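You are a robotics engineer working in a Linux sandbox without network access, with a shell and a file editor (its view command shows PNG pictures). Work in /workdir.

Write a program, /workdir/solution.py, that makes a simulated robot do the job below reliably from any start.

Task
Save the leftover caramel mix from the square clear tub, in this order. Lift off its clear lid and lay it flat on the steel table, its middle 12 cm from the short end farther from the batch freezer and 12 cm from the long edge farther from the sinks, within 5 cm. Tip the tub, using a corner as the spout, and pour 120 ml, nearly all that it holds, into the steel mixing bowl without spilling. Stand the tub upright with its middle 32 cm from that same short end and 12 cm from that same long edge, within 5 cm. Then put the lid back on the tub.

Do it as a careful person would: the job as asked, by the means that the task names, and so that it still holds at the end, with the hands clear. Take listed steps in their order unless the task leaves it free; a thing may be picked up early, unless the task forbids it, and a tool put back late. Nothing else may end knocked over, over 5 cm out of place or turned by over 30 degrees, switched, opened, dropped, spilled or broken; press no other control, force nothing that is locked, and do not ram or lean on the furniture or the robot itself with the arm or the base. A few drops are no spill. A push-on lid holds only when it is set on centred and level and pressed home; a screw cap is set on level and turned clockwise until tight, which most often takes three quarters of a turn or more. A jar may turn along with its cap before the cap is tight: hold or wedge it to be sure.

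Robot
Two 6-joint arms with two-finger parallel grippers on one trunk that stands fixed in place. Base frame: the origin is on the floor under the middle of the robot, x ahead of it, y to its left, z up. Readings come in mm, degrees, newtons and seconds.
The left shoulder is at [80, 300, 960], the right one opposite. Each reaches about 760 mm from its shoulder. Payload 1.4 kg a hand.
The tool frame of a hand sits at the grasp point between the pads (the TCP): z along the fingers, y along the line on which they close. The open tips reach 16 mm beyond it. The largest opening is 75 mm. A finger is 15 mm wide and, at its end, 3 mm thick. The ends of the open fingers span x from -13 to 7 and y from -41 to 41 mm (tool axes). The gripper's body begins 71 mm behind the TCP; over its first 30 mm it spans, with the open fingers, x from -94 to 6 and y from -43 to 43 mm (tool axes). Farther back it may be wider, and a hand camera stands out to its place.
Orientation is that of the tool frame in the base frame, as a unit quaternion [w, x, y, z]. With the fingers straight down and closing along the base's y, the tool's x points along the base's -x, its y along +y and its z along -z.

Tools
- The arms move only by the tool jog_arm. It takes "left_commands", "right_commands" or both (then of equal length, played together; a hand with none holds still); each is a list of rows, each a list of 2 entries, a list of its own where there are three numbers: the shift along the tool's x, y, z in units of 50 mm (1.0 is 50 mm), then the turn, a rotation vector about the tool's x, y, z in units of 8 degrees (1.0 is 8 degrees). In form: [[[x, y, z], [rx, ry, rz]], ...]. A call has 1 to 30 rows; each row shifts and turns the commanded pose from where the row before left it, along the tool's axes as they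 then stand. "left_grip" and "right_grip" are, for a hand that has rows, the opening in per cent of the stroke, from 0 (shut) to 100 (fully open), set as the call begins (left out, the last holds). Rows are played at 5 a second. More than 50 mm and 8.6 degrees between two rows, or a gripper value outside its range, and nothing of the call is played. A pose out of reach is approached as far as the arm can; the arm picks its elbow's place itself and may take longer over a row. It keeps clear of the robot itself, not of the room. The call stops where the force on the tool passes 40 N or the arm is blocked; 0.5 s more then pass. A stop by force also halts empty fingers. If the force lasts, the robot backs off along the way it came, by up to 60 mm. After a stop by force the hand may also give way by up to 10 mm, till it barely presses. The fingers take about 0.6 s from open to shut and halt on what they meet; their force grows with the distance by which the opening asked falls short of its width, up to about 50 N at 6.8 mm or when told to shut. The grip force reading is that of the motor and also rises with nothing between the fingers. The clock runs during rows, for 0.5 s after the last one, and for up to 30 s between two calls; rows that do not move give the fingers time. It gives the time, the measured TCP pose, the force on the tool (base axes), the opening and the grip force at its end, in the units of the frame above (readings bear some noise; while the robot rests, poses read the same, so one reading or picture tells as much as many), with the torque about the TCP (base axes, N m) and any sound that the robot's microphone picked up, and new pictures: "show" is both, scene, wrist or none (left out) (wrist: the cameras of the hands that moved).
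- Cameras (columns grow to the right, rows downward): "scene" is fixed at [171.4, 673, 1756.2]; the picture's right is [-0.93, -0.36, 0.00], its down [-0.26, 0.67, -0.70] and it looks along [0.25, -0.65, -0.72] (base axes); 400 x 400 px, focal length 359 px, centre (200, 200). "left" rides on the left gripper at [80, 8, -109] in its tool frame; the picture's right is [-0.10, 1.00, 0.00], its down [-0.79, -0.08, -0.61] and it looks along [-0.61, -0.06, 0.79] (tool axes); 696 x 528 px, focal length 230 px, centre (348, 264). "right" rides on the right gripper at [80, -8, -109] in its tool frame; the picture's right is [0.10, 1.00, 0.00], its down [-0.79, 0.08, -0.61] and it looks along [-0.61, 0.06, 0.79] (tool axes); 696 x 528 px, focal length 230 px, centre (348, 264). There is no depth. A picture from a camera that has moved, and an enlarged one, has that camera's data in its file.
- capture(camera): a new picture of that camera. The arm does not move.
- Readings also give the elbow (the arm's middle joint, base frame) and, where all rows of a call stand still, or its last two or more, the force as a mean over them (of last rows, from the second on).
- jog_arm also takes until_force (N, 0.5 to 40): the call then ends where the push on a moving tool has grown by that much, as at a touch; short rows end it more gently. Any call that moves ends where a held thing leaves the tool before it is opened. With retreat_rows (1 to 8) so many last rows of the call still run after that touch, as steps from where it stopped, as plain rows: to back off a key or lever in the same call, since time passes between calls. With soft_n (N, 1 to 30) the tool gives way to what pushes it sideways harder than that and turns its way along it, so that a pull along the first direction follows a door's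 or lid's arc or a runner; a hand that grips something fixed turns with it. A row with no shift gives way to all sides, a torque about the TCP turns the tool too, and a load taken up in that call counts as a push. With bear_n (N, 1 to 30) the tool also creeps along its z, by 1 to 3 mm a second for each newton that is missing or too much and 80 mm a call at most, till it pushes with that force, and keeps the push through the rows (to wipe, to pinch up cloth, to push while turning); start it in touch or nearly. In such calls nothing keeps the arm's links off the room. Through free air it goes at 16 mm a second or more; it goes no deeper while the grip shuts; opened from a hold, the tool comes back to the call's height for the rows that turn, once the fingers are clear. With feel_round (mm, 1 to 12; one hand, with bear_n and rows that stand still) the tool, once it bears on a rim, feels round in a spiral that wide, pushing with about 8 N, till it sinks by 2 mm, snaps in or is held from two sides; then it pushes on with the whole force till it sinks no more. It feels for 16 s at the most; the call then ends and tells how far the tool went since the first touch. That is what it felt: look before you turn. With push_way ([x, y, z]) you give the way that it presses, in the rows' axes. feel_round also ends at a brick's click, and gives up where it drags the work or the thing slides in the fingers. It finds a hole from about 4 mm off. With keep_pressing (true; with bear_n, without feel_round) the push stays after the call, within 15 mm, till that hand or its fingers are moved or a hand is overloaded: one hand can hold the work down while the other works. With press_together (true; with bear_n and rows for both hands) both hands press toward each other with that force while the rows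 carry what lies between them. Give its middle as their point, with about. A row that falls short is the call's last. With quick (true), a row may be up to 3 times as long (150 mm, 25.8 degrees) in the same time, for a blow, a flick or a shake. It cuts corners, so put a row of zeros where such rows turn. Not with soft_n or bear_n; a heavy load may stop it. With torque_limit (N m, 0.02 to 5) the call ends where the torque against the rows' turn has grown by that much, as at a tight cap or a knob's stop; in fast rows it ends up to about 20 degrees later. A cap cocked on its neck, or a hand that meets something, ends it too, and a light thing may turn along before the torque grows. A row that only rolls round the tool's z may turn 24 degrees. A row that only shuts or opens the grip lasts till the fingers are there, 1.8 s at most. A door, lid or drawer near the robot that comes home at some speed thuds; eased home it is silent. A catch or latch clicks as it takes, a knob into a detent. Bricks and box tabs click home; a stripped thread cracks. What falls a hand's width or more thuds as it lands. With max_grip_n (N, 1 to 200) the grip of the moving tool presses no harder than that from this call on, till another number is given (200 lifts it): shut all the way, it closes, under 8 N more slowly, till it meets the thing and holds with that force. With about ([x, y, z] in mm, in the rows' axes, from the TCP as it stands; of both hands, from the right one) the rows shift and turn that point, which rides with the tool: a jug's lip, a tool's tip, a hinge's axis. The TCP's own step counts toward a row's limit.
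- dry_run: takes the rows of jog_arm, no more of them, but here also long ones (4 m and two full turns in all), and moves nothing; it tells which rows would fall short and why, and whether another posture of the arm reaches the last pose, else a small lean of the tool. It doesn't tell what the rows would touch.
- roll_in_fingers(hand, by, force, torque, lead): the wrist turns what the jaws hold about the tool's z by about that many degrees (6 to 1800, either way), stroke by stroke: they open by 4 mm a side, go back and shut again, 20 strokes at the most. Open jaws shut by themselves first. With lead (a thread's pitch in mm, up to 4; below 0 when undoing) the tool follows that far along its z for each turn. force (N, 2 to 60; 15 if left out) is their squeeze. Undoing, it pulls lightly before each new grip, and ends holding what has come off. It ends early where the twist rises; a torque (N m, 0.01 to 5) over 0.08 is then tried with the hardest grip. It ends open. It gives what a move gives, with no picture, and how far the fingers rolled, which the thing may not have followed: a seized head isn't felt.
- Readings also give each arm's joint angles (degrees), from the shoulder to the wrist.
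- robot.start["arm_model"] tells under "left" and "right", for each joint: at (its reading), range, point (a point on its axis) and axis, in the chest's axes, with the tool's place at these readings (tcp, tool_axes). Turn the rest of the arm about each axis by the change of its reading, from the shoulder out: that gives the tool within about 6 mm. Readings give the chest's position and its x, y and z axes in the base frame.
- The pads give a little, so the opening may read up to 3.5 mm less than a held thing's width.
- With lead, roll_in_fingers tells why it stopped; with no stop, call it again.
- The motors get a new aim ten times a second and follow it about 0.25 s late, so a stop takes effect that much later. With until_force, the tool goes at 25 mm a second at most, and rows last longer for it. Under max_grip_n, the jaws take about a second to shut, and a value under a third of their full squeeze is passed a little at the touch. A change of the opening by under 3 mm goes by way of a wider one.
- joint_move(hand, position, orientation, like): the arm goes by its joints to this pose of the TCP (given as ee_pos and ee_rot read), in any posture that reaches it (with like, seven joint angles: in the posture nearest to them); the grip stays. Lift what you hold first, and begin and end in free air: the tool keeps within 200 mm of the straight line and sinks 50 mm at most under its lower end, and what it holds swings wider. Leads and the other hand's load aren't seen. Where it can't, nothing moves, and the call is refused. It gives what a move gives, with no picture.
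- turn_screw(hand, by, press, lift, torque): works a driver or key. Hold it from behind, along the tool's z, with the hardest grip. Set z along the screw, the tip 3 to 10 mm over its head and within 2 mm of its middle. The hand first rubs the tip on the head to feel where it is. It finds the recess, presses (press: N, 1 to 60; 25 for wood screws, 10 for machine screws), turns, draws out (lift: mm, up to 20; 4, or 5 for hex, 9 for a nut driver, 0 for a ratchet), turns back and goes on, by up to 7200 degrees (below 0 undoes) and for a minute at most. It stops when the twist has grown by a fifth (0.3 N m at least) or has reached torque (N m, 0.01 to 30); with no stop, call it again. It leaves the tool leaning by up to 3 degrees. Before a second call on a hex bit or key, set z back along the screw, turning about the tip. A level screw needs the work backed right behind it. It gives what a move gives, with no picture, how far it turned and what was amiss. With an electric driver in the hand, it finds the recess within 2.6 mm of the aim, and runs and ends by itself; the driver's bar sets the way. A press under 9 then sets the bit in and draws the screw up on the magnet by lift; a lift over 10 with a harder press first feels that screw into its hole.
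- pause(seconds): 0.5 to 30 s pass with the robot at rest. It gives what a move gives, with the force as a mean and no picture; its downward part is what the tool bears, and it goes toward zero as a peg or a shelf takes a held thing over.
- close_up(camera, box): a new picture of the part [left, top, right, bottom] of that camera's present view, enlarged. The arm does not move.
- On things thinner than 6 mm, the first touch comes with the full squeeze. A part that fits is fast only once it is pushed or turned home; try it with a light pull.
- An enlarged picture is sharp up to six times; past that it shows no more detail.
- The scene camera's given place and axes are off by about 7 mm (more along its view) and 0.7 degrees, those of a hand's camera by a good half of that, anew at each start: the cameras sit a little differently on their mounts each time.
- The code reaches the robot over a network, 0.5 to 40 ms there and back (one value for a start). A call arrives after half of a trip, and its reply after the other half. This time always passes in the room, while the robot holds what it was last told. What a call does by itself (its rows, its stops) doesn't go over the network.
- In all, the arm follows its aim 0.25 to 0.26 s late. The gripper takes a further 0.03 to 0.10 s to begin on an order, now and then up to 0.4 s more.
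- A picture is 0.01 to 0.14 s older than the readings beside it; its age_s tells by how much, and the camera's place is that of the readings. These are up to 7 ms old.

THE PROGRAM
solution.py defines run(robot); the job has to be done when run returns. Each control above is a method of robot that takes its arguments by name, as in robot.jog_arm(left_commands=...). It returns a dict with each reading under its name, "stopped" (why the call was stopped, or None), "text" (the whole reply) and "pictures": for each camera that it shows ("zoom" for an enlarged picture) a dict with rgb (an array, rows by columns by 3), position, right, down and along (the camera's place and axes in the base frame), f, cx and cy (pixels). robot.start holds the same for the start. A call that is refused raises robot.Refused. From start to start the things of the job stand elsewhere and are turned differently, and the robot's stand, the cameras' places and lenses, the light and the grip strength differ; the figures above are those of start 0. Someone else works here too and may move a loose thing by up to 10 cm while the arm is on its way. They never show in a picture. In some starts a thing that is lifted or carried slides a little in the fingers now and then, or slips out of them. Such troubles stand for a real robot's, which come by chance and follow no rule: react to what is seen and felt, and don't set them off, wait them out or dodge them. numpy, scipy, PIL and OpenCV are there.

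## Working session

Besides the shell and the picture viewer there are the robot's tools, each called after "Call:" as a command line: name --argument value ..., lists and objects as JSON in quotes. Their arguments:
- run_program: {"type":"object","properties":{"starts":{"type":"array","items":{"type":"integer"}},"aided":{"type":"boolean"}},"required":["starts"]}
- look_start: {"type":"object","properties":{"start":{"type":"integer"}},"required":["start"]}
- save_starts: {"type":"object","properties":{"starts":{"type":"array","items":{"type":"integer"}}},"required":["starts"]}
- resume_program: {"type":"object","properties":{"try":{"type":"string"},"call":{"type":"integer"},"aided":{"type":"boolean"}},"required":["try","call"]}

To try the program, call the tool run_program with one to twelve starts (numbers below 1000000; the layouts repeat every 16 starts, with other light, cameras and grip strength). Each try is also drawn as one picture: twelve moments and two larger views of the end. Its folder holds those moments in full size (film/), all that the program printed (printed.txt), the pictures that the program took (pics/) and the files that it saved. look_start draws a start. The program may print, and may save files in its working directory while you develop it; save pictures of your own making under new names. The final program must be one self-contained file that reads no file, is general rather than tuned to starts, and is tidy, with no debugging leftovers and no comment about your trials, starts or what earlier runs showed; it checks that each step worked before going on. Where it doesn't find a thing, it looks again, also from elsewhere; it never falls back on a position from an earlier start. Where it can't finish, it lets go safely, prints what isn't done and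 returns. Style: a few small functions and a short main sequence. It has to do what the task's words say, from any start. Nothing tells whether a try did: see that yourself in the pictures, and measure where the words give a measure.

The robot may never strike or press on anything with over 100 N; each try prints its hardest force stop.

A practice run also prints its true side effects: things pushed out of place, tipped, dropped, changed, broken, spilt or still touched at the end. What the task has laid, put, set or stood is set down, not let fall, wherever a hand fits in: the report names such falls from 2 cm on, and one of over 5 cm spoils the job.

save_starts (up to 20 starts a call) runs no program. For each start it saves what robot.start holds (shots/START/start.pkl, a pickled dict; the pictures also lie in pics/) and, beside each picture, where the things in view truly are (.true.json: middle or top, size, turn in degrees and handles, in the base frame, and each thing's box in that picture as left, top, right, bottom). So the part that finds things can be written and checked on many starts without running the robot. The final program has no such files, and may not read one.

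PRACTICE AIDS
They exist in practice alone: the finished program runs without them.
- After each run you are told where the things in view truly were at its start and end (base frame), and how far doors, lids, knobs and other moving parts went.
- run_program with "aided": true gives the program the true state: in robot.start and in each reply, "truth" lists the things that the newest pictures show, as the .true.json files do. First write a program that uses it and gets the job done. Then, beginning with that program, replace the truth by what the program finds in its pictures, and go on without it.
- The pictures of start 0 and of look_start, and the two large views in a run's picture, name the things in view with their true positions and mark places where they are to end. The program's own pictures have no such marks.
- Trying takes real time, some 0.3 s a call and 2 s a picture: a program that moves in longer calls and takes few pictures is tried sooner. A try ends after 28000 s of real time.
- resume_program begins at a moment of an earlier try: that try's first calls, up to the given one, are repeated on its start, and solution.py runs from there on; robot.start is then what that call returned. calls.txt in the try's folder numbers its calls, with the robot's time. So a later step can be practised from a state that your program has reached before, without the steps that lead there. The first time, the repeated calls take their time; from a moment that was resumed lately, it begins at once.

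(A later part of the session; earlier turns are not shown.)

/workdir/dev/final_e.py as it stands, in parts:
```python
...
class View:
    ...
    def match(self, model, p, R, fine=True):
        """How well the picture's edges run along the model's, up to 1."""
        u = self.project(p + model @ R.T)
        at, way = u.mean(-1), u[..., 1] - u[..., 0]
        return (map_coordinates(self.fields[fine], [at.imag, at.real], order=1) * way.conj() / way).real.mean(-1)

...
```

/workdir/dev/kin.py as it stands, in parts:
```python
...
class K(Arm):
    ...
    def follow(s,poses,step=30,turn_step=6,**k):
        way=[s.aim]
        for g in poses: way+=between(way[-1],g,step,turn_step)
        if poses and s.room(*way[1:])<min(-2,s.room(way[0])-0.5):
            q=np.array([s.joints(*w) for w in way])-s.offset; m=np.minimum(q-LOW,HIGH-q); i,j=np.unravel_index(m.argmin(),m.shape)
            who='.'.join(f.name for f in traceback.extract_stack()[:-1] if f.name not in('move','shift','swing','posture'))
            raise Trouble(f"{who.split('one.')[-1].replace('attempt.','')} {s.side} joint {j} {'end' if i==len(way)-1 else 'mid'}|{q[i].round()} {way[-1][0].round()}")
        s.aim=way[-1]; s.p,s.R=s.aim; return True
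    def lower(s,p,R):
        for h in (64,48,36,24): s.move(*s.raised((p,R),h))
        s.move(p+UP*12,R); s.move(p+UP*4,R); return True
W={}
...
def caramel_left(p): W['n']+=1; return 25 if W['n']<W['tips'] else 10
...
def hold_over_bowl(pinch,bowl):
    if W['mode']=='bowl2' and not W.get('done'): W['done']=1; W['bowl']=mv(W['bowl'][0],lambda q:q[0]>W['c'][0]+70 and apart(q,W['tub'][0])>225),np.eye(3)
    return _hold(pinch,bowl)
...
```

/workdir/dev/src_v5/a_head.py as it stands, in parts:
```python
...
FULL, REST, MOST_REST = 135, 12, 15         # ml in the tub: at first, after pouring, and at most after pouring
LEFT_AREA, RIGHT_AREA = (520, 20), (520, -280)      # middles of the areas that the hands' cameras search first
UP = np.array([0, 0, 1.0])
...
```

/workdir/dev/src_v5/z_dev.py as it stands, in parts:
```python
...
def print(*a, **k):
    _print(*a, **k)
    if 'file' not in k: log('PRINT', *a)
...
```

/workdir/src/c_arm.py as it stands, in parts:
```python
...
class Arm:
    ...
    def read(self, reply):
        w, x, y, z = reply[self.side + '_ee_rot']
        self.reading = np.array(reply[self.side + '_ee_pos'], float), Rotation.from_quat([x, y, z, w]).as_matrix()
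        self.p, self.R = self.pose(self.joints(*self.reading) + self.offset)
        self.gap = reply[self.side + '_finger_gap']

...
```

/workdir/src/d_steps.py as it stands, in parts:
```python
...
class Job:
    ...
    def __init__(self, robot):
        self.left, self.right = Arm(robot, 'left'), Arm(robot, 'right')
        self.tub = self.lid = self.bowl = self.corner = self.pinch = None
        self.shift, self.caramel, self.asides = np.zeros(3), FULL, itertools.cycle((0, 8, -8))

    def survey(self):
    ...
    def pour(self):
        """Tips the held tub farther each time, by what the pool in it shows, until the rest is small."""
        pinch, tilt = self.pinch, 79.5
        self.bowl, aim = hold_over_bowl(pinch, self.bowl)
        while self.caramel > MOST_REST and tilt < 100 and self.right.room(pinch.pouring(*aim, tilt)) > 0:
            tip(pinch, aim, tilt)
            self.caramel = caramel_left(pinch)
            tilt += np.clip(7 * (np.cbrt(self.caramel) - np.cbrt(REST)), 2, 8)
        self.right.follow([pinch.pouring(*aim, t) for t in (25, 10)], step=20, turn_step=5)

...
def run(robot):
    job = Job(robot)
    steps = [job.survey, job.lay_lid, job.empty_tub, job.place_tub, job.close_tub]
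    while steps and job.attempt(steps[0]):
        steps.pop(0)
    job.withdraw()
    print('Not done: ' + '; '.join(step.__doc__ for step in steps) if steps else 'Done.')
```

```bash
cd /workdir && python3 - <<'EOF'
p='src/c_arm.py'; s=open(p).read()
old="""                return True
        return False

    def grip("""
assert old in s
s=s.replace(old,"""                return True
        return self.p[2] - self.aim[0][2] > 12

    def grip(""")
open(p,'w').write(s)
p='src/d_steps.py'; s=open(p).read()
def rep(a,b):
    global s
    assert s.count(a)==1,a
    s=s.replace(a,b)
rep("""        self.shift, self.caramel, self.asides = np.zeros(3), FULL, itertools.cycle((0, 8, -8))
""","""        self.shift, self.asides = np.zeros(3), itertools.cycle((0, 8, -8))
        self.caramel, self.missing = FULL, 0
""")
rep("""        self.bowl, aim = hold_over_bowl(pinch, self.bowl)
""","""        self.bowl, aim = hold_over_bowl(pinch, self.bowl)
        if self.caramel == FULL:
            self.missing = FULL - caramel_left(pinch)
""")
rep("""    print('Not done: ' + '; '.join(step.__doc__ for step in steps) if steps else 'Done.')""",
"""    undone = [step.__doc__ for step in steps]
    if job.missing > MOST_MISSING:
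        undone.append(f'pour all 120 ml: about {job.missing:.0f} ml seemed to be missing from the tub')
    print('Not done: ' + '; '.join(undone) if undone else 'Done.')""")
open(p,'w').write(s)
p='src/a_head.py'; s=open(p).read()
rep("""LEFT_AREA,""","""MOST_MISSING = 25                           # ml that the full tub may seem to lack; more is taken for a spill
LEFT_AREA,""")
open(p,'w').write(s)
EOF
cat src/build.sh; src/build.sh "PEEK = False"; cd dev && timeout 300 python3 kin.py 64 none
```

```text
#!/bin/bash
cd /workdir/src
cat a_head.py b_see.py c_arm.py d_steps.py > ../solution.py
if [ "$1" != final ]; then cat z_dev.py >> ../solution.py; for x in "$@"; do echo "$x" >> ../solution.py; done; fi
python -m py_compile ../solution.py && wc -l ../solution.py; rm -rf ../__pycache__
1081 ../solution.py
slides [30 34]
== none failed [] with trouble 0 of 64
```

Call:
run_program --starts '[800,801,803,804,805,807,808,809,810,812,813,815]'

```text
start 800: the program ran to its end; ended at 234 s after 171 calls; force stops 0; side effects: none; picture: runs/058_start800/film.png
truly, at the start (base frame, mm): pan lid middle [514.0, 12.0, 996.0], turned -8.0 degrees; prep table front edge top [504.0, -135.0, 890.0], turned -90.0 degrees; clear tub middle [514.0, 12.0, 940.0], turned -9.0 degrees; steel mixing bowl middle [530.0, -240.0, 952.0], turned -90.0 degrees; ice cream scoop middle [675.0, 260.0, 903.0], turned -86.0 degrees
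truly, at the end (base frame, mm): pan lid middle [506.0, 100.0, 996.0], turned -21.0 degrees; prep table front edge top [504.0, -135.0, 890.0], turned -90.0 degrees; clear tub middle [506.0, 101.0, 940.0], turned -21.0 degrees; steel mixing bowl middle [530.0, -240.0, 952.0], turned -90.0 degrees
truly, parts that move: kitchen scale tare button slides from 0 (shut) to 2 (open) mm: -0 at the start, -0 to -0 on the way, -0 at the end
Done.

start 801: the program ran to its end; ended at 385 s after 312 calls; force stops 0; side effects: gastro tub tipped; spilled 62 ml or g; gastro tub doesn't lie flat; something was spilt; picture: runs/058_start801/film.png
truly, at the start (base frame, mm): pan lid middle [594.0, 71.0, 996.0], turned -178.0 degrees; prep table front edge top [654.0, -85.0, 890.0], turned -90.0 degrees; clear tub middle [594.0, 71.0, 940.0], turned -178.0 degrees; steel mixing bowl middle [639.0, -260.0, 952.0], turned -83.0 degrees; ice cream scoop middle [825.0, 310.0, 903.0], turned -86.0 degrees
truly, at the end (base frame, mm): pan lid middle [646.0, 331.0, 899.0], turned 180.0 degrees; prep table front edge top [654.0, -85.0, 890.0], turned -90.0 degrees; clear tub middle [596.0, 28.0, 960.0], turned -177.0 degrees; steel mixing bowl middle [639.0, -260.0, 952.0], turned -83.0 degrees
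truly, parts that move: kitchen scale tare button slides from 0 (shut) to 2 (open) mm: -0 at the start, -0 to -0 on the way, -0 at the end
Trouble: the right hand lost what it held
Trouble: the tub was not found
Trouble: the tub was not found
Trouble: the tub was not found
Trouble: the tub was not found
Trouble: the tub was not found
Trouble: the tub was not found
Trouble: the tub was not found
Not done: pour; stand the tub at its place; put the lid back on the tub

start 803: the program ran to its end; ended at 190 s after 142 calls; force stops 0; side effects: none; picture: runs/058_start803/film.png
truly, at the start (base frame, mm): pan lid middle [560.0, 54.0, 996.0], turned 175.0 degrees; prep table front edge top [454.0, -135.0, 890.0], turned -90.0 degrees; clear tub middle [560.0, 54.0, 940.0], turned 175.0 degrees; steel mixing bowl middle [440.0, -279.0, 952.0], turned -89.0 degrees; ice cream scoop middle [625.0, 260.0, 903.0], turned -86.0 degrees
truly, at the end (base frame, mm): pan lid middle [453.0, 98.0, 996.0], turned 161.0 degrees; prep table front edge top [454.0, -135.0, 890.0], turned -90.0 degrees; clear tub middle [453.0, 99.0, 940.0], turned 161.0 degrees; steel mixing bowl middle [440.0, -279.0, 952.0], turned -89.0 degrees
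truly, parts that move: kitchen scale tare button slides from 0 (shut) to 2 (open) mm: -0 at the start, -0 to -0 on the way, -0 at the end
Done.

start 804: the program ran to its end; ended at 187 s after 139 calls; force stops 0; side effects: none; picture: runs/058_start804/film.png
truly, at the start (base frame, mm): pan lid middle [589.0, -56.0, 996.0], turned -10.0 degrees; prep table front edge top [604.0, -135.0, 890.0], turned -90.0 degrees; clear tub middle [589.0, -56.0, 940.0], turned -10.0 degrees; steel mixing bowl middle [586.0, -355.0, 952.0], turned 5.0 degrees; ice cream scoop middle [775.0, 260.0, 903.0], turned -86.0 degrees
truly, at the end (base frame, mm): pan lid middle [597.0, 108.0, 996.0], turned -21.0 degrees; prep table front edge top [604.0, -135.0, 890.0], turned -90.0 degrees; clear tub middle [596.0, 110.0, 940.0], turned -21.0 degrees; steel mixing bowl middle [586.0, -355.0, 952.0], turned 5.0 degrees
truly, parts that move: kitchen scale tare button slides from 0 (shut) to 2 (open) mm: -0 at the start, -0 to -0 on the way, -0 at the end
Done.

start 805: the program ran to its end; ended at 262 s after 199 calls; force stops 0; side effects: none; picture: runs/058_start805/film.png
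truly, at the start (base frame, mm): pan lid middle [558.0, 53.0, 996.0], turned 4.0 degrees; prep table front edge top [454.0, -135.0, 890.0], turned -90.0 degrees; clear tub middle [558.0, 53.0, 940.0], turned 4.0 degrees; steel mixing bowl middle [439.0, -251.0, 952.0], turned -7.0 degrees; ice cream scoop middle [625.0, 260.0, 903.0], turned -86.0 degrees
truly, at the end (base frame, mm): pan lid middle [454.0, 106.0, 996.0], turned -23.0 degrees; prep table front edge top [454.0, -135.0, 890.0], turned -90.0 degrees; clear tub middle [454.0, 107.0, 940.0], turned -23.0 degrees; steel mixing bowl middle [439.0, -251.0, 952.0], turned -7.0 degrees
truly, parts that move: kitchen scale tare button slides from 0 (shut) to 2 (open) mm: -0 at the start, -0 to -0 on the way, -0 at the end
Trouble: the left hand lost what it held
Trouble: the right hand lost what it held
Done.

start 807: the program ran to its end; ended at 183 s after 137 calls; force stops 0; side effects: none; picture: runs/058_start807/film.png
truly, at the start (base frame, mm): pan lid middle [452.0, 83.0, 996.0], turned 173.0 degrees; clear tub middle [452.0, 83.0, 940.0], turned 173.0 degrees; steel mixing bowl middle [485.0, -267.0, 952.0], turned 95.0 degrees; ice cream scoop middle [675.0, 310.0, 903.0], turned -86.0 degrees
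truly, at the end (base frame, mm): pan lid middle [501.0, 150.0, 996.0], turned 160.0 degrees; prep table front edge top [504.0, -85.0, 890.0], turned -90.0 degrees; clear tub middle [500.0, 150.0, 940.0], turned 160.0 degrees; steel mixing bowl middle [485.0, -267.0, 952.0], turned 95.0 degrees
truly, parts that move: kitchen scale tare button slides from 0 (shut) to 2 (open) mm: -0 at the start, -0 to -0 on the way, -0 at the end
Done.

start 808: the program ran to its end; ended at 217 s after 156 calls; force stops 0; side effects: none; picture: runs/058_start808/film.png
truly, at the start (base frame, mm): pan lid middle [614.0, 4.0, 996.0], turned 91.0 degrees; prep table front edge top [604.0, -135.0, 890.0], turned -90.0 degrees; clear tub middle [614.0, 4.0, 940.0], turned 91.0 degrees; steel mixing bowl middle [595.0, -320.0, 952.0], turned -87.0 degrees; ice cream scoop middle [775.0, 260.0, 903.0], turned -86.0 degrees
truly, at the end (base frame, mm): pan lid middle [598.0, 95.0, 996.0], turned 159.0 degrees; prep table front edge top [604.0, -135.0, 890.0], turned -90.0 degrees; clear tub middle [598.0, 97.0, 940.0], turned 159.0 degrees; steel mixing bowl middle [595.0, -320.0, 952.0], turned -87.0 degrees
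truly, parts that move: kitchen scale tare button slides from 0 (shut) to 2 (open) mm: -0 at the start, -0 to -0 on the way, -0 at the end
Done.

start 809: the program ran to its end; ended at 226 s after 166 calls; force stops 0; side effects: none; picture: runs/058_start809/film.png
truly, at the start (base frame, mm): pan lid middle [555.0, -7.0, 996.0], turned -174.0 degrees; prep table front edge top [504.0, -135.0, 890.0], turned -90.0 degrees; clear tub middle [555.0, -7.0, 940.0], turned -174.0 degrees; steel mixing bowl middle [495.0, -253.0, 952.0], turned 179.0 degrees; ice cream scoop middle [675.0, 260.0, 903.0], turned -86.0 degrees
truly, at the end (base frame, mm): pan lid middle [499.0, 100.0, 996.0], turned 161.0 degrees; prep table front edge top [504.0, -135.0, 890.0], turned -90.0 degrees; clear tub middle [498.0, 101.0, 940.0], turned 161.0 degrees; steel mixing bowl middle [495.0, -253.0, 952.0], turned 179.0 degrees
truly, parts that move: kitchen scale tare button slides from 0 (shut) to 2 (open) mm: -0 at the start, -0 to -0 on the way, -0 at the end
Done.

start 810: the program ran to its end; ended at 184 s after 139 calls; force stops 0; side effects: none; picture: runs/058_start810/film.png
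truly, at the start (base frame, mm): pan lid middle [470.0, 3.0, 996.0], turned 1.0 degrees; prep table front edge top [504.0, -135.0, 890.0], turned -90.0 degrees; clear tub middle [470.0, 3.0, 940.0], turned 1.0 degrees; steel mixing bowl middle [490.0, -293.0, 952.0], turned 173.0 degrees; ice cream scoop middle [675.0, 260.0, 903.0], turned -86.0 degrees
truly, at the end (base frame, mm): pan lid middle [498.0, 95.0, 996.0], turned -22.0 degrees; prep table front edge top [504.0, -135.0, 890.0], turned -90.0 degrees; clear tub middle [497.0, 97.0, 940.0], turned -22.0 degrees; steel mixing bowl middle [490.0, -293.0, 952.0], turned 173.0 degrees
truly, parts that move: kitchen scale tare button slides from 0 (shut) to 2 (open) mm: -0 at the start, -0 to -0 on the way, -0 at the end
Done.

start 812: the program ran to its end; ended at 278 s after 199 calls; force stops 0; side effects: none; picture: runs/058_start812/film.png
truly, at the start (base frame, mm): pan lid middle [566.0, -16.0, 996.0], turned -82.0 degrees; prep table front edge top [504.0, -135.0, 890.0], turned -90.0 degrees; clear tub middle [566.0, -16.0, 940.0], turned -82.0 degrees; steel mixing bowl middle [490.0, -297.0, 952.0], turned -175.0 degrees; ice cream scoop middle [675.0, 260.0, 903.0], turned -86.0 degrees
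truly, at the end (base frame, mm): pan lid middle [500.0, 115.0, 996.0], turned -41.0 degrees; prep table front edge top [504.0, -135.0, 890.0], turned -90.0 degrees; clear tub middle [500.0, 115.0, 940.0], turned -41.0 degrees; steel mixing bowl middle [490.0, -297.0, 952.0], turned -175.0 degrees
truly, parts that move: kitchen scale tare button slides from 0 (shut) to 2 (open) mm: -0 at the start, -0 to -0 on the way, -0 at the end
Trouble: a thing is no longer where it was seen
Trouble: the left hand missed its hold
Done.

start 813: the program ran to its end; ended at 220 s after 169 calls; force stops 0; side effects: none; picture: runs/058_start813/film.png
truly, at the start (base frame, mm): pan lid middle [515.0, 88.0, 996.0], turned 175.0 degrees; prep table front edge top [454.0, -85.0, 890.0], turned -90.0 degrees; clear tub middle [515.0, 88.0, 940.0], turned 175.0 degrees; steel mixing bowl middle [445.0, -277.0, 952.0], turned 178.0 degrees; ice cream scoop middle [625.0, 310.0, 903.0], turned -86.0 degrees
truly, at the end (base frame, mm): pan lid middle [452.0, 136.0, 996.0], turned 161.0 degrees; prep table front edge top [454.0, -85.0, 890.0], turned -90.0 degrees; clear tub middle [452.0, 137.0, 940.0], turned 161.0 degrees; steel mixing bowl middle [445.0, -277.0, 952.0], turned 178.0 degrees
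truly, parts that move: kitchen scale tare button slides from 0 (shut) to 2 (open) mm: -0 at the start, -0 to -0 on the way, -0 at the end
Trouble: the left hand missed its hold
Done.

start 815: the program ran to its end; ended at 226 s after 165 calls; force stops 0; side effects: none; picture: runs/058_start815/film.png
truly, at the start (base frame, mm): pan lid middle [617.0, 35.0, 996.0], turned -174.0 degrees; prep table front edge top [504.0, -135.0, 890.0], turned -90.0 degrees; clear tub middle [617.0, 35.0, 940.0], turned -174.0 degrees; steel mixing bowl middle [530.0, -240.0, 952.0], turned -90.0 degrees; ice cream scoop middle [675.0, 260.0, 903.0], turned -86.0 degrees
truly, at the end (base frame, mm): pan lid middle [497.0, 117.0, 996.0], turned 162.0 degrees; prep table front edge top [504.0, -135.0, 890.0], turned -90.0 degrees; clear tub middle [496.0, 119.0, 940.0], turned 161.0 degrees; steel mixing bowl middle [530.0, -240.0, 952.0], turned -90.0 degrees
truly, parts that move: kitchen scale tare button slides from 0 (shut) to 2 (open) mm: -0 at the start, -0 to -0 on the way, -0 at the end
Done.
```

```bash
cd /workdir && grep -n "take_tub\|lift_tub\|PRINT\|REPLY" runs/058_start801/log.txt | head -30 | cut -c1-230; echo; echo 805; grep -n "take_tub\|lift_tub\|PRINT\|REPLY" runs/058_start805/log.txt | head -50 | cut -c1-230; echo; for d in runs/058_*; do echo -n "${d##*start}: "; grep -o "POOL [0-9.]*" $d/log.txt | tr '\n' ' '; echo; done
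```

```text
59:[ 56  72.8]    r empty_tub take_tub [ 537.3  -42.4 1065.8] err [ 3.8  6.4 -6. ] rot [-0.3  0.4  0.9] gap 54.0 room 52
60:[ 57  72.8] FIT 17 take_tub.confirm FULL_TUB 0.49  [608.1  60.  891.7] h1 
61:[ 57  72.8] FIT 18 take_tub.confirm FULL_TUB 0.49  [607.5  60.  891.8] h1 
62:[ 57  72.8] FIT 19 take_tub.confirm FULL_TUB 0.43  [616.7  66.9 892.7] h-89 
63:[ 57  72.8] FIT 20 take_tub.confirm FULL_TUB 0.36  [603.7  72.3 893.9] h1 
64:[ 57  72.8] FIT 21 take_tub.confirm FULL_TUB 0.44  [607.8  58.3 896.2] h4 
65:[ 57  72.8] FIT 22 take_tub.confirm FULL_TUB 0.45  [605.4  66.7 892.1] h-89 
66:[ 57  72.8] FIT 23 take_tub.confirm FULL_TUB 0.35  [583.5  65.8 892.6] h-88 
67:[ 58  74.8]    r empty_tub take_tub [ 618.4  -35.1 1042. ] err [-0.8 -2.3  7.4] rot [ 0.4 -0.9 -1. ] gap 54.0 room 29
68:[ 59  75.9]    r empty_tub take_tub [ 618.2  -24.1 1017.3] err [ 1.9 -4.7  8.4] rot [ 0.3 -0.7  0. ] gap 54.0 room 33
69:[ 60  77.7]    r empty_tub take_tub [617.7  -3.8 971.6] err [0.3 0.7 1.1] rot [-0.2  0.3  0.4] gap 54.0 room 39
70:[ 61  78.4]    r empty_tub take_tub [617.6  -0.6 964.3] err [-0.4  0.4  1.6] rot [-0.1  0.1  0.4] gap 54.0 room 39
71:[ 62  80.1]    r take_tub grasp [617.6  -0.6 964.3] err [0.1 0.7 2.4] rot [-0.2 -0.2 -0. ] gap 15.3 room 39
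73:[ 64  81.5]    r empty_tub lift_tub [617.6  -0.6 984.3] err [ -2.7  -1.7 -14.5] rot [-1.5  1.3  0.1] gap 15.3 room 35
74:[ 65  82.4]    r empty_tub lift_tub [ 617.6   -0.6 1004.3] err [ -9.4  -5.4 -28.7] rot [-2.6  3.9 -0. ] gap 15.3 room 31
75:[ 66  83.6]    r empty_tub lift_tub [ 617.6   -0.6 1034.3] err [ 6.5  6.3 15.8] rot [ 2.9 -2.4 -0.1] gap 6.9 room 23
76:[ 67  84.7]    r empty_tub lift_tub [ 614.2   -0.5 1071.7] err [0. 0. 0.] rot [0. 0. 0.] gap 3.5 room 11
77:[ 67  84.7] PRINT Trouble: the right hand lost what it held
115:[104 127.6] PRINT Trouble: the tub was not found
150:[138 167.9] PRINT Trouble: the tub was not found
185:[172 209.2] PRINT Trouble: the tub was not found
220:[206 250.2] PRINT Trouble: the tub was not found
255:[240 291.6] PRINT Trouble: the tub was not found
290:[274 331.2] PRINT Trouble: the tub was not found
325:[308 375.3] PRINT Trouble: the tub was not found
330:[312 385.0] PRINT Not done: pour; stand the tub at its place; put the lid back on the tub

805
41:[ 37  45.5] PRINT Trouble: the left hand lost what it held
102:[ 91 110.2]    r empty_tub take_tub [ 498.7  -49.  1064.2] err [-0.5  2.9 -4.6] rot [-0.4  0.5  1. ] gap 54.0 room 63
103:[ 92 110.2] FIT 31 take_tub.confirm FULL_TUB 0.57  [562.2  56.9 895.4] h1 
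104:[ 92 110.2] FIT 32 take_tub.confirm FULL_TUB 0.59  [563.9  55.  894.7] h3 
105:[ 92 110.2] FIT 33 take_tub.confirm FULL_TUB 0.44  [568.6  69.7 892.8] h6 
106:[ 92 110.2] FIT 34 take_tub.confirm FULL_TUB 0.42  [579.1  72.5 891. ] h4 
107:[ 92 110.2] FIT 35 take_tub.confirm FULL_TUB 0.49  [571.8  63.2 892.8] h-86 
108:[ 92 110.2] FIT 36 take_tub.confirm FULL_TUB 0.50  [566.6  63.4 892.4] h-89 
109:[ 92 110.2] FIT 37 take_tub.confirm FULL_TUB 0.32  [548.1  62.8 890.9] h-88 
110:[ 93 111.9]    r empty_tub take_tub [ 576.4  -39.9 1044.9] err [ 0.1 -0.4  7.8] rot [ 0.6 -1.3 -0.6] gap 54.0 room 45
111:[ 94 113.0]    r empty_tub take_tub [ 575.9  -28.9 1020.2] err [ 1.5 -2.9  4.8] rot [-0.  -0.1  0.1] gap 54.0 room 49
112:[ 95 114.8]    r empty_tub take_tub [574.9  -8.6 974.6] err [-0.3  0.6  1.4] rot [-0.1 -0.   0.2] gap 54.0 room 54
113:[ 96 115.5]    r empty_tub take_tub [574.7  -5.4 967.3] err [ 1.2 -0.2  0.3] rot [-0.1  0.   0.2] gap 54.0 room 54
114:[ 97 117.2]    r take_tub grasp [574.7  -5.4 967.3] err [1.8 0.3 0.8] rot [ 0.1 -0.5  0.3] gap 15.3 room 54
116:[ 99 118.5]    r empty_tub lift_tub [574.7  -5.4 987.3] err [ -0.3  -1.4 -16.9] rot [-0.7  0.7  0.2] gap 15.3 room 51
117:[100 119.4]    r empty_tub lift_tub [ 574.7   -5.4 1007.3] err [ -9.1  -7.9 -27.8] rot [-3.3  4.8 -0.1] gap 15.3 room 47
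118:[101 120.5]    r empty_tub lift_tub [ 574.7   -5.4 1037.3] err [ -3.5  -3.  -22.2] rot [-2.3  2.4 -0. ] gap 15.3 room 41
119:[102 121.7]    r empty_tub lift_tub [ 582.2    0.6 1118.6] err [0. 0. 0.] rot [0. 0. 0.] gap 0.0 room 30
120:[102 121.7] PRINT Trouble: the right hand lost what it held
137:[119 148.3]    r empty_tub take_tub [ 453.1  -47.7 1062.9] err [0.8 3.9 5. ] rot [ 0.8 -0.7  0.7] gap 54.0 room 42
138:[120 148.3] FIT 46 take_tub.confirm FULL_TUB 0.41  [563.9   7.7 895.1] h-29 
139:[120 148.3] FIT 47 take_tub.confirm FULL_TUB 0.43  [571.8   3.2 890.1] h-29 
140:[120 148.3] FIT 48 take_tub.confirm FULL_TUB 0.43  [578.4  -1.4 891.9] h-27 
141:[120 148.3] FIT 49 take_tub.confirm FULL_TUB 0.38  [570.1   1.  891.7] h55 
142:[120 148.3] FIT 50 take_tub.confirm FULL_TUB 0.38  [578.5   7.2 889.2] h59 
143:[120 148.3] FIT 51 take_tub.confirm FULL_TUB 0.35  [590.4 -11.  890.7] h59 
144:[120 148.3] FIT 52 take_tub.confirm FULL_TUB 0.32  [604.3  42.  891.6] h23 
145:[121 150.2]    r empty_tub take_tub [ 532.1  -83.9 1040.4] err [-2.9 -1.8 -7.5] rot [-0.7  0.9 -0.6] gap 54.0 room 49
146:[122 151.3]    r empty_tub take_tub [ 537.5  -74.3 1015.7] err [3.4 0.1 8. ] rot [ 0.4 -0.5  0.1] gap 54.0 room 49
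147:[123 153.0]    r empty_tub take_tub [547.4 -56.6 970. ] err [ 1.3 -0.4  1.4] rot [0.1 0.3 0.4] gap 54.0 room 48
148:[124 153.7]    r empty_tub take_tub [549.  -53.7 962.7] err [0.7 0.  4.7] rot [ 0.1 -0.5  0.1] gap 54.0 room 48
149:[125 155.4]    r take_tub grasp [549.  -53.7 962.7] err [ 0.6 -0.6  3.2] rot [-0.2 -0.7 -0. ] gap 15.4 room 48
151:[127 156.7]    r empty_tub lift_tub [549.  -53.7 982.7] err [ -3.8  -3.3 -13.4] rot [-1.4  1.3 -0. ] gap 15.3 room 48
152:[128 157.6]    r empty_tub lift_tub [ 549.   -53.7 1002.7] err [ -9.8  -6.7 -25.4] rot [-3.1  4.2  0.5] gap 15.3 room 48
153:[129 158.7]    r empty_tub lift_tub [ 549.   -53.7 1032.7] err [ -3.1  -0.8 -16.7] rot [-1.7  2.4  0.5] gap 15.3 room 45
154:[130 159.8]    r empty_tub lift_tub [ 549.   -53.7 1062.7] err [0.1 1.  1.3] rot [-0.1 -0.1  0.4] gap 15.3 room 37
155:[131 161.3]    r empty_tub lift_tub [ 549.   -53.7 1117.7] err [-5.2 -3.4 11.4] rot [ 0.6 -0.9  0.3] gap 15.3 room 17
229:[199 261.6] PRINT Done.

800: POOL 133.5 POOL 19.1 POOL 13.2 
801: 
803: POOL 134.9 POOL 9.6 
804: POOL 110.7 POOL 9.5 
805: POOL 127.0 POOL 10.2 
807: POOL 123.8 POOL 14.1 
808: POOL 125.6 POOL 9.9 
809: POOL 113.7 POOL 10.1 
810: POOL 134.8 POOL 9.5 
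812: POOL 116.7 POOL 9.9 
813: POOL 125.6 POOL 11.4 
815: POOL 115.7 POOL 10.3 
```

View /workdir/runs/058_start801/film.png

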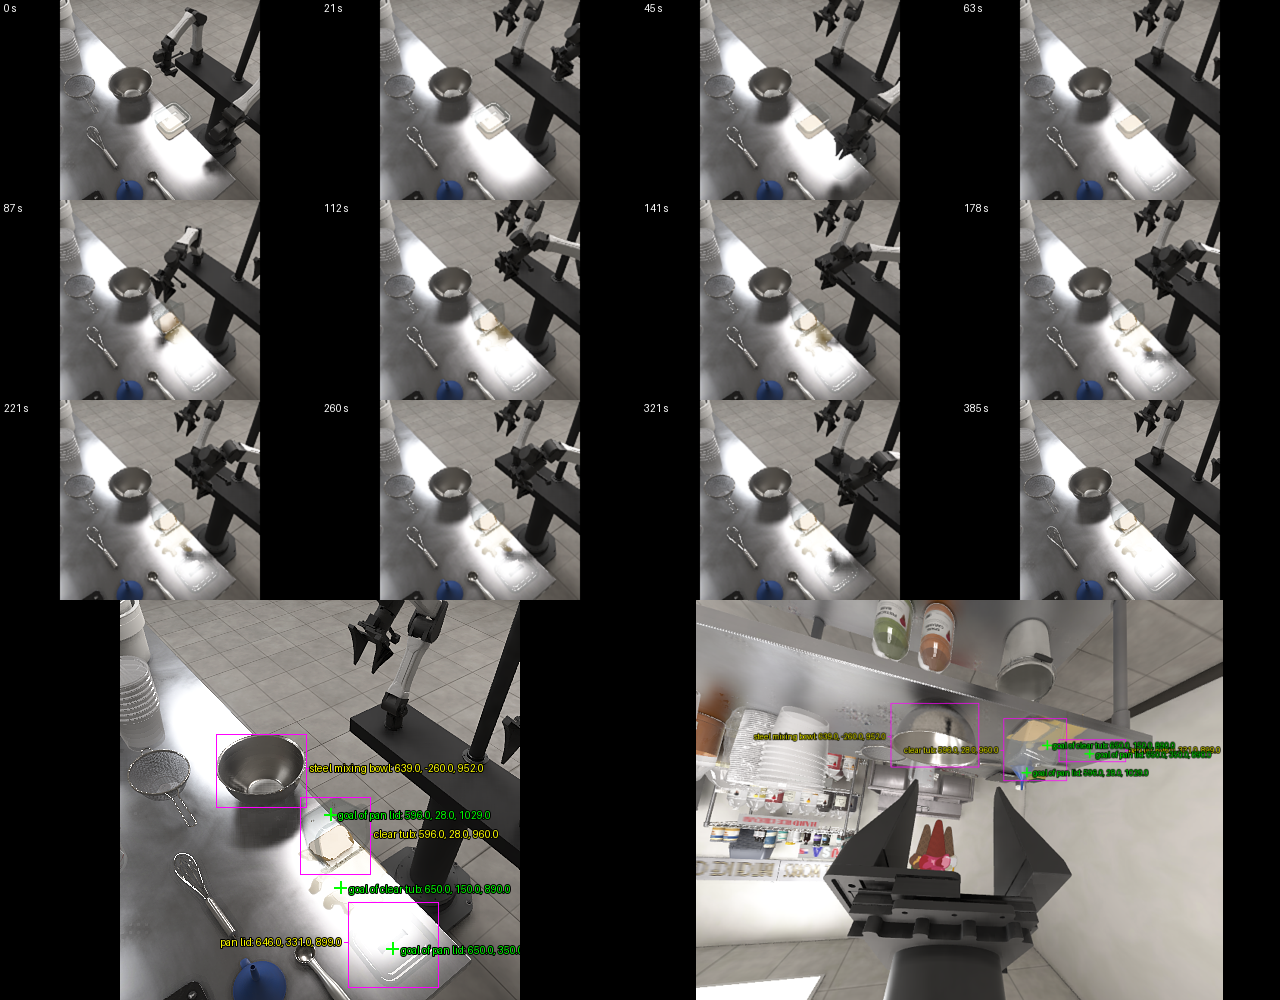

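```bash
cd /workdir && cp solution.py dev/dev_f.py && cat > solution.py <<'EOF'
def run(robot):
    for k in ('right_ee_pos', 'right_finger_gap', 'right_grasp_force', 'right_contact_force'):
        print(k, robot.start.get(k), end=' ')
    print()
    seen = {}
    for camera in ('left', 'right'):
        for t in robot.capture(camera=camera).get('truth') or []:
            if t['name'] == 'clear tub': print(t['centre'], t['yaw'], t['tilt'])
EOF
sed -n 62,70p runs/058_start801/calls.txt; for f in runs/024_start103 runs/026_start217 runs/032_start423; do [ -f $f/log.txt ] && grep -B5 -m1 "PRINT Trouble: the right" $f/log.txt | cut -c1-170; echo; done
```

```text
62 80.1 s jog_arm
63 80.2 s close_up
64 81.5 s jog_arm
65 82.4 s jog_arm
66 83.6 s jog_arm
67 84.7 s jog_arm
68 86.6 s jog_arm
69 88.8 s jog_arm
70 89.5 s jog_arm
[ 64  78.8] OFFSET 14 105 [3. 0.] 
[ 65  80.3]    r empty_tub lift_tub [443.5  19.  986.8] err [ -0.6  -2.1 -14. ] rot [-1.1  0.6 -0.1] gap 15.2 room 58
[ 66  81.2]    r empty_tub lift_tub [ 443.5   19.  1006.8] err [ -6.8  -5.8 -24.8] rot [-3.8  3.2  0. ] gap 15.1 room 58
[ 67  82.4]    r empty_tub lift_tub [ 443.5   19.  1036.8] err [ -7.   -5.5 -13.3] rot [-2.6  1.9  0.9] gap 22.4 room 58
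[ 68  83.5]    r empty_tub lift_tub [ 452.7   28.2 1107.6] err [0. 0. 0.] rot [0. 0. 0.] gap 0.0 room 56
[ 68  83.5] PRINT Trouble: the right hand lost what it held
```

Call:
resume_program --try "058_start801" --call 66 --aided true

```text
start 801: the program ran to its end; ended at 84 s after 2 calls; force stops 0; side effects: gastro tub is still touched; gastro tub doesn't lie flat; something was spilt; picture: runs/059_start801/film.png
truly, at the start (base frame, mm): pan lid middle [594.0, 71.0, 996.0], turned -178.0 degrees; prep table front edge top [654.0, -85.0, 890.0], turned -90.0 degrees; clear tub middle [594.0, 71.0, 940.0], turned -178.0 degrees; steel mixing bowl middle [639.0, -260.0, 952.0], turned -83.0 degrees; ice cream scoop middle [825.0, 310.0, 903.0], turned -86.0 degrees
truly, at the end (base frame, mm): pan lid middle [646.0, 331.0, 899.0], turned 180.0 degrees; prep table front edge top [654.0, -85.0, 890.0], turned -90.0 degrees; clear tub middle [608.0, 67.0, 962.0], turned -178.0 degrees; steel mixing bowl middle [639.0, -260.0, 952.0], turned -83.0 degrees; whisk middle [950.0, -30.0, 917.0], turned -87.0 degrees; ice cream scoop middle [825.0, 310.0, 903.0], turned -86.0 degrees; funnel middle [950.0, 230.0, 952.0], turned -90.0 degrees
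truly, parts that move: kitchen scale tare button slides from 0 (shut) to 2 (open) mm: -0 at the start, -0 to -0 on the way, -0 at the end
right_ee_pos [618.6, 6.9, 1044.5] right_finger_gap 7.1 right_grasp_force 54.2 right_contact_force [1.0, 1.2, -2.2] 
[608.0, 66.0, 962.0] -178.0 26
[608.0, 67.0, 962.0] -178.0 27
```

Call:
resume_program --try "058_start801" --call 67 --aided true

```text
start 801: the program ran to its end; ended at 85 s after 2 calls; force stops 0; side effects: gastro tub tipped; spilled 5 ml or g; gastro tub is still touched; gastro tub doesn't lie flat; something was spilt; picture: runs/060_start801/film.png
truly, at the start (base frame, mm): pan lid middle [594.0, 71.0, 996.0], turned -178.0 degrees; prep table front edge top [654.0, -85.0, 890.0], turned -90.0 degrees; clear tub middle [594.0, 71.0, 940.0], turned -178.0 degrees; steel mixing bowl middle [639.0, -260.0, 952.0], turned -83.0 degrees; ice cream scoop middle [825.0, 310.0, 903.0], turned -86.0 degrees
truly, at the end (base frame, mm): pan lid middle [646.0, 331.0, 899.0], turned 180.0 degrees; prep table front edge top [654.0, -85.0, 890.0], turned -90.0 degrees; clear tub middle [598.0, 0.0, 967.0], turned -177.0 degrees; steel mixing bowl middle [639.0, -260.0, 952.0], turned -83.0 degrees; whisk middle [950.0, -30.0, 917.0], turned -87.0 degrees; ice cream scoop middle [825.0, 310.0, 903.0], turned -86.0 degrees; funnel middle [950.0, 230.0, 952.0], turned -90.0 degrees
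right_ee_pos [608.4, 0.5, 1066.5] right_finger_gap 3.6 right_grasp_force 55.2 right_contact_force [0.6, 0.8, -1.7] 
[598.0, 0.0, 967.0] -177.0 65
[598.0, 0.0, 967.0] -177.0 65
```

```bash
cd /workdir && python3 - <<'EOF'
import glob,re,collections
out=collections.defaultdict(list)
for f in sorted(glob.glob('runs/0[2-5][0-9]_start*/log.txt')):
    if int(f[5:8])<24: continue
    hold={}
    for l in open(f):
        m=re.match(r'\[\s*(\d+)\s+([\d.]+)\]\s+([lr]) (\S+) (\S+) .* gap ([\d.]+)',l)
        if 'PRINT' in l: hold={}
        if not m: continue
        c,t,s,a,b,g=m.groups(); g=float(g)
        if b=='grasp': hold[s]=(g,a); continue
        if b in('let_go','seat_lid'): hold.pop(s,None)
        if s in hold: out[hold[s][1],a,b].append((round(g-hold[s][0],1),f[5:17],c))
for k,v in out.items():
    d=sorted(x[0] for x in v); big=[x for x in v if abs(x[0])>1.5]
    print(k,len(v),'min',d[0],'max',d[-1],big[:8])
EOF
for s in 812 813; do echo == $s; grep -B14 -A1 "PRINT Trouble" runs/058_start$s/log.txt | cut -c1-170; done
```

```text
('take_lid', 'move_lid', 'take_lid') 205 min -0.6 max 0.3 []
('take_lid', 'put_lid', 'put_lid') 83 min -0.7 max 0.3 []
('take_lid', 'put_lid', 'lower') 651 min -17.1 max 0.4 [(-17.1, '031_start310', '36'), (-17.0, '058_start805', '37')]
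('take_tub', 'empty_tub', 'lift_tub') 217 min -15.3 max 7.2 [(7.2, '024_start103', '67'), (-15.2, '024_start103', '68'), (-8.4, '058_start801', '66'), (-11.8, '058_start801', '67'), (-15.3, '058_start805', '102')]
('take_tub', 'pour', 'hold_over_bowl') 70 min -0.2 max 0.3 []
('take_tub', 'pour', 'tip') 282 min -0.4 max 0.3 []
('take_tub', 'empty_tub', 'pour') 30 min -0.4 max 0.3 []
('take_tub', 'place_tub', 'stand_tub') 34 min -0.4 max 0.2 []
('take_tub', 'stand_tub', 'lower') 272 min -0.4 max 0.2 []
('take_tub', 'slide', 'slide_tub') 5 min -0.1 max 0.0 []
('take_tub', 'pour', 'pour') 22 min -0.4 max 0.2 []
('take_tub', 'make_room', 'slide') 8 min -0.1 max 0.1 []
('take_tub', 'empty_tub', 'slide') 12 min -0.2 max 0.0 []
('take_tub', 'place_tub', 'slide') 2 min 0.0 max 0.0 []
== 812
[ 55  68.5] FIT 14 find.spot BOWL 0.82  [ 489.3 -295.3  889.8] h-48 
[ 56  71.3]    r empty_tub find [ 450.7  -74.7 1138. ] err [ 4.3 -2.9  3.1] rot [ 0.5 -0.2 -0.9] gap 75.0 room 17
[ 57  71.3] FIT 15 find.spot FULL_TUB 0.71  [571.  -13.7 887.9] h-65 
[ 58  71.3] OFFSET 16 105 [1.5 0. ] 
[ 59  75.2]    r empty_tub empty_tub [ 254.6 -264.3 1183.4] err [2.  3.1 0.8] rot [-0.1 -0.7  0.5] gap 75.0 room 6
[ 59  75.2] SLIDE left [20 40  0] -15 (array([ 8. , 67.8, 72.6]), 1)
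[ 60  78.2]    l slide take_tub [ 453.1   51.5 1072.8] err [-0.7  4.8 -1.4] rot [0.4 0.7 0.1] gap 53.8 room 44
[ 61  78.2] FIT 17 take_tub.confirm FULL_TUB 0.41  [565.1 -13.6 896.9] h-63 
[ 61  78.2] FIT 18 take_tub.confirm FULL_TUB 0.38  [560.  -15.3 899.2] h-61 
[ 61  78.2] FIT 19 take_tub.confirm FULL_TUB 0.33  [616.3  11.7 900.1] h-57 
[ 61  78.2] FIT 20 take_tub.confirm FULL_TUB 0.35  [547.5 -13.4 900.8] h28 
[ 61  78.2] FIT 21 take_tub.confirm FULL_TUB 0.32  [606.9  29.9 901.7] h26 
[ 61  78.2] FIT 22 take_tub.confirm FULL_TUB 0.45  [593.4   1.7 897.9] h-67 
[ 61  78.2] FIT 23 take_tub.confirm FULL_TUB 0.31  [612.8  19.5 900.2] h40 
[ 61  78.2] PRINT Trouble: a thing is no longer where it was seen
[ 62  81.9]    l withdraw withdraw [ 250.1  267.3 1180.4] err [ 4.6 -2.4 -0.4] rot [0.1 0.1 0.4] gap 53.8 room 6
--
[145 205.9] FIT 55 take_lid.confirm LID 0.55 hd 0.51 [499.3 310.7 893.5] h1 
[145 205.9] FIT 56 take_lid.confirm LID 0.34 hd 0.34 [500.5 292.8 892.7] h1 
[145 205.9] FIT 57 take_lid.confirm LID 0.42 hd 0.42 [484.6 310.7 893.4] h1 
[145 205.9] FIT 58 take_lid.confirm LID 0.34 hd 0.13 [498.1 329.  894.1] h0 
[145 205.9] FIT 59 take_lid.confirm LID 0.34 hd 0.03 [492.7 303.6 896. ] h-90 
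[145 205.9] FIT 60 take_lid.confirm LID 0.30 hd 0.09 [492.  335.3 895.2] h-90 
[146 208.0]    l take_lid lower [499.3 310.7 973.5] err [-5.6  1.4 -4.2] rot [-0.2  0.5 -0.2] gap 70.1 room 67
[147 208.9]    l take_lid lower [499.3 310.7 957.5] err [ 3.6 -1.4  5.6] rot [ 0.1 -0.4  0. ] gap 70.1 room 65
[148 209.9]    l take_lid lower [499.3 310.7 945.5] err [ 0.6 -1.4  1.2] rot [ 0.1 -0.4  0. ] gap 70.1 room 63
[149 210.8]    l take_lid lower [499.3 310.7 933.5] err [ 1.4 -0.9  0.2] rot [0.2 0.3 0.2] gap 70.1 room 61
[150 211.8]    l take_lid lower [499.3 310.7 921.5] err [ 0.  -0.3  0.2] rot [ 0.1 -0.1  0.1] gap 70.1 room 59
[151 212.5]    l take_lid lower [499.3 310.7 917.5] err [ 1.7 -0.5  3.2] rot [-0.  -0.6  0.1] gap 70.1 room 58
[152 213.3]    l take_lid lower [499.3 310.7 913.5] err [ 3.9 -0.5  7.1] rot [-0.1 -1.4  0.1] gap 70.1 room 58
[153 215.0]    l take_lid grasp [499.3 310.7 913.5] err [ 2.9 -0.7  2.6] rot [-0.1 -0.8 -0. ] gap 0.0 room 58
[153 215.0] PRINT Trouble: the left hand missed its hold
[154 216.8]    l withdraw let_go [499.3 310.7 913.5] err [2.7 0.4 1.3] rot [ 0.1 -0.9  0.2] gap 65.9 room 58
== 813
[110 145.7] FIT 32 take_lid.confirm LID 0.31 hd 0.31 [448.5 328.1 893.2] h0 
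[110 145.7] FIT 33 take_lid.confirm LID 0.36 hd 0.21 [446.9 364.4 894.5] h-0 
[110 145.7] FIT 34 take_lid.confirm LID 0.44 hd 0.48 [432.7 346.2 894.4] h0 
[110 145.7] FIT 35 take_lid.confirm LID 0.44 hd 0.46 [459.9 345.9 892.9] h-1 
[110 145.7] FIT 36 take_lid.confirm LID 0.44 hd 0.47 [432.7 346.2 894.5] h0 
[111 147.7]    l take_lid lower [447.4 346.  974.1] err [-4.2  0.5 -6.6] rot [-0.1  1.  -0.1] gap 70.3 room 57
[112 148.6]    l take_lid lower [447.4 346.  958.1] err [3.1 1.2 5.7] rot [ 0.1 -0.9 -0.3] gap 70.3 room 54
[113 149.5]    l take_lid lower [447.4 346.  946.1] err [-0.9 -0.4  1.1] rot [-0.1 -0.   0.3] gap 70.3 room 52
[114 150.5]    l take_lid lower [447.4 346.  934.1] err [ 0.4  0.5 -0.1] rot [-0.1 -0.   0.3] gap 70.3 room 50
[115 151.4]    l take_lid lower [447.4 346.  922.1] err [-0.  -0.1  1.2] rot [ 0.1 -0.   0.1] gap 70.3 room 48
[116 152.2]    l take_lid lower [447.4 346.  918.1] err [ 1.2 -0.2  1.5] rot [ 0.2 -0.3 -0. ] gap 70.3 room 47
[117 152.9]    l take_lid lower [447.4 346.  914.1] err [3.4 0.2 5.4] rot [ 0.4 -1.1  0. ] gap 70.3 room 47
[118 153.6]    l take_lid lower [447.4 346.  910.1] err [7.  0.4 9.1] rot [ 0.5 -2.   0.1] gap 70.3 room 46
[119 155.4]    l take_lid grasp [447.4 346.  910.1] err [ 2.8 -0.4  1.5] rot [ 0.1 -0.9 -0.2] gap 0.0 room 46
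[119 155.4] PRINT Trouble: the left hand missed its hold
[120 157.1]    l withdraw let_go [447.4 346.  910.1] err [ 3.5 -0.2  1.9] rot [ 0.2 -1.1 -0.1] gap 65.5 room 46
```

```bash
cd /workdir && for s in 812 813; do echo == $s; grep -B40 -A32 "missed its hold" runs/058_start$s/log.txt | grep "find.spot LID\|grasp\|missed" | cut -c1-150; done; echo; grep -h "take_lid grasp" runs/058_*/log.txt | cut -c1-150 | awk '$0 ~ / 9[0-9][0-9]\.[0-9]*\] err/'
```

```text
== 812
[139 198.5] FIT 51 find.spot LID 0.76 hd 0.77 [499.1 312.  890.9] h0 
[153 215.0]    l take_lid grasp [499.3 310.7 913.5] err [ 2.9 -0.7  2.6] rot [-0.1 -0.8 -0. ] gap 0.0 room 58
[153 215.0] PRINT Trouble: the left hand missed its hold
[160 226.7] FIT 61 find.spot LID 0.76 hd 0.80 [552.5 273.  890.2] h0 
[161 226.7] FIT 62 find.spot LID 0.73 hd 0.65 [552.6 272.9 890.3] h0 
[162 226.7] FIT 63 find.spot LID 0.71 hd 0.75 [553.  273.1 890.7] h0 
[177 245.8]    l take_lid grasp [552.9 270.9 910. ] err [3.9 0.1 5.1] rot [-0.  -1.2  0.1] gap 17.0 room 72
== 813
[104 138.5] FIT 27 find.spot LID 0.78 hd 0.80 [448.6 347.3 893.2] h-0 
[119 155.4]    l take_lid grasp [447.4 346.  910.1] err [ 2.8 -0.4  1.5] rot [ 0.1 -0.9 -0.2] gap 0.0 room 46
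[119 155.4] PRINT Trouble: the left hand missed its hold
[126 167.0] FIT 37 find.spot LID 0.80 hd 0.82 [497.8 302.  893.2] h2 
[127 167.0] FIT 38 find.spot LID 0.77 hd 0.67 [497.8 301.7 891.8] h2 
[128 167.0] FIT 39 find.spot LID 0.75 hd 0.79 [497.7 302.3 893.3] h2 
[144 186.4]    l take_lid grasp [496.6 300.6 906.7] err [4.9 0.6 5.2] rot [ 0.1 -1.6 -0. ] gap 17.3 room 56

[149 202.7]    l take_lid grasp [497.8 293.2 901.5] err [7.8 0.  9.4] rot [-0.  -2.5  0.2] gap 17.1 room 56
[119 157.6]    l take_lid grasp [456.6 299.5 907.1] err [ 4.7 -0.   5.4] rot [-0.  -1.7  0.1] gap 17.4 room 47
[117 155.6]    l take_lid grasp [608.9 298.7 902.1] err [ 6.2 -0.6  8.4] rot [-0.2 -2.   0.2] gap 17.2 room 57
[ 63  76.3]    l take_lid grasp [452.8 306.7 904.7] err [4.3 0.7 6.7] rot [-0.1 -1.3 -0.1] gap 17.0 room 46
[177 229.2]    l take_lid grasp [456.4 309.  904.4] err [ 6.3 -0.7  6.9] rot [-0.  -1.8  0.1] gap 17.1 room 46
[115 150.5]    l take_lid grasp [484.7 347.5 905.7] err [6.6 0.1 6.5] rot [ 0.4 -2.   0. ] gap 16.8 room 54
[134 185.6]    l take_lid grasp [612.5 292.4 905.1] err [ 3.3 -0.1  6.4] rot [-0.1 -1.3  0.1] gap 17.2 room 55
[142 192.1]    l take_lid grasp [511.  300.8 904.8] err [3.4 0.5 5.1] rot [ 0.1 -1.1 -0.1] gap 17.5 room 60
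[117 152.7]    l take_lid grasp [509.4 277.1 902.4] err [6.6 0.2 8.1] rot [ 0.1 -2.2 -0.3] gap 17.2 room 59
[153 215.0]    l take_lid grasp [499.3 310.7 913.5] err [ 2.9 -0.7  2.6] rot [-0.1 -0.8 -0. ] gap 0.0 room 58
[119 155.4]    l take_lid grasp [447.4 346.  910.1] err [ 2.8 -0.4  1.5] rot [ 0.1 -0.9 -0.2] gap 0.0 room 46
[144 186.4]    l take_lid grasp [496.6 300.6 906.7] err [4.9 0.6 5.2] rot [ 0.1 -1.6 -0. ] gap 17.3 room 56
[142 192.6]    l take_lid grasp [493.6 299.6 907.1] err [3.1 0.7 5. ] rot [-0.1 -1.   0.2] gap 17.2 room 56
```

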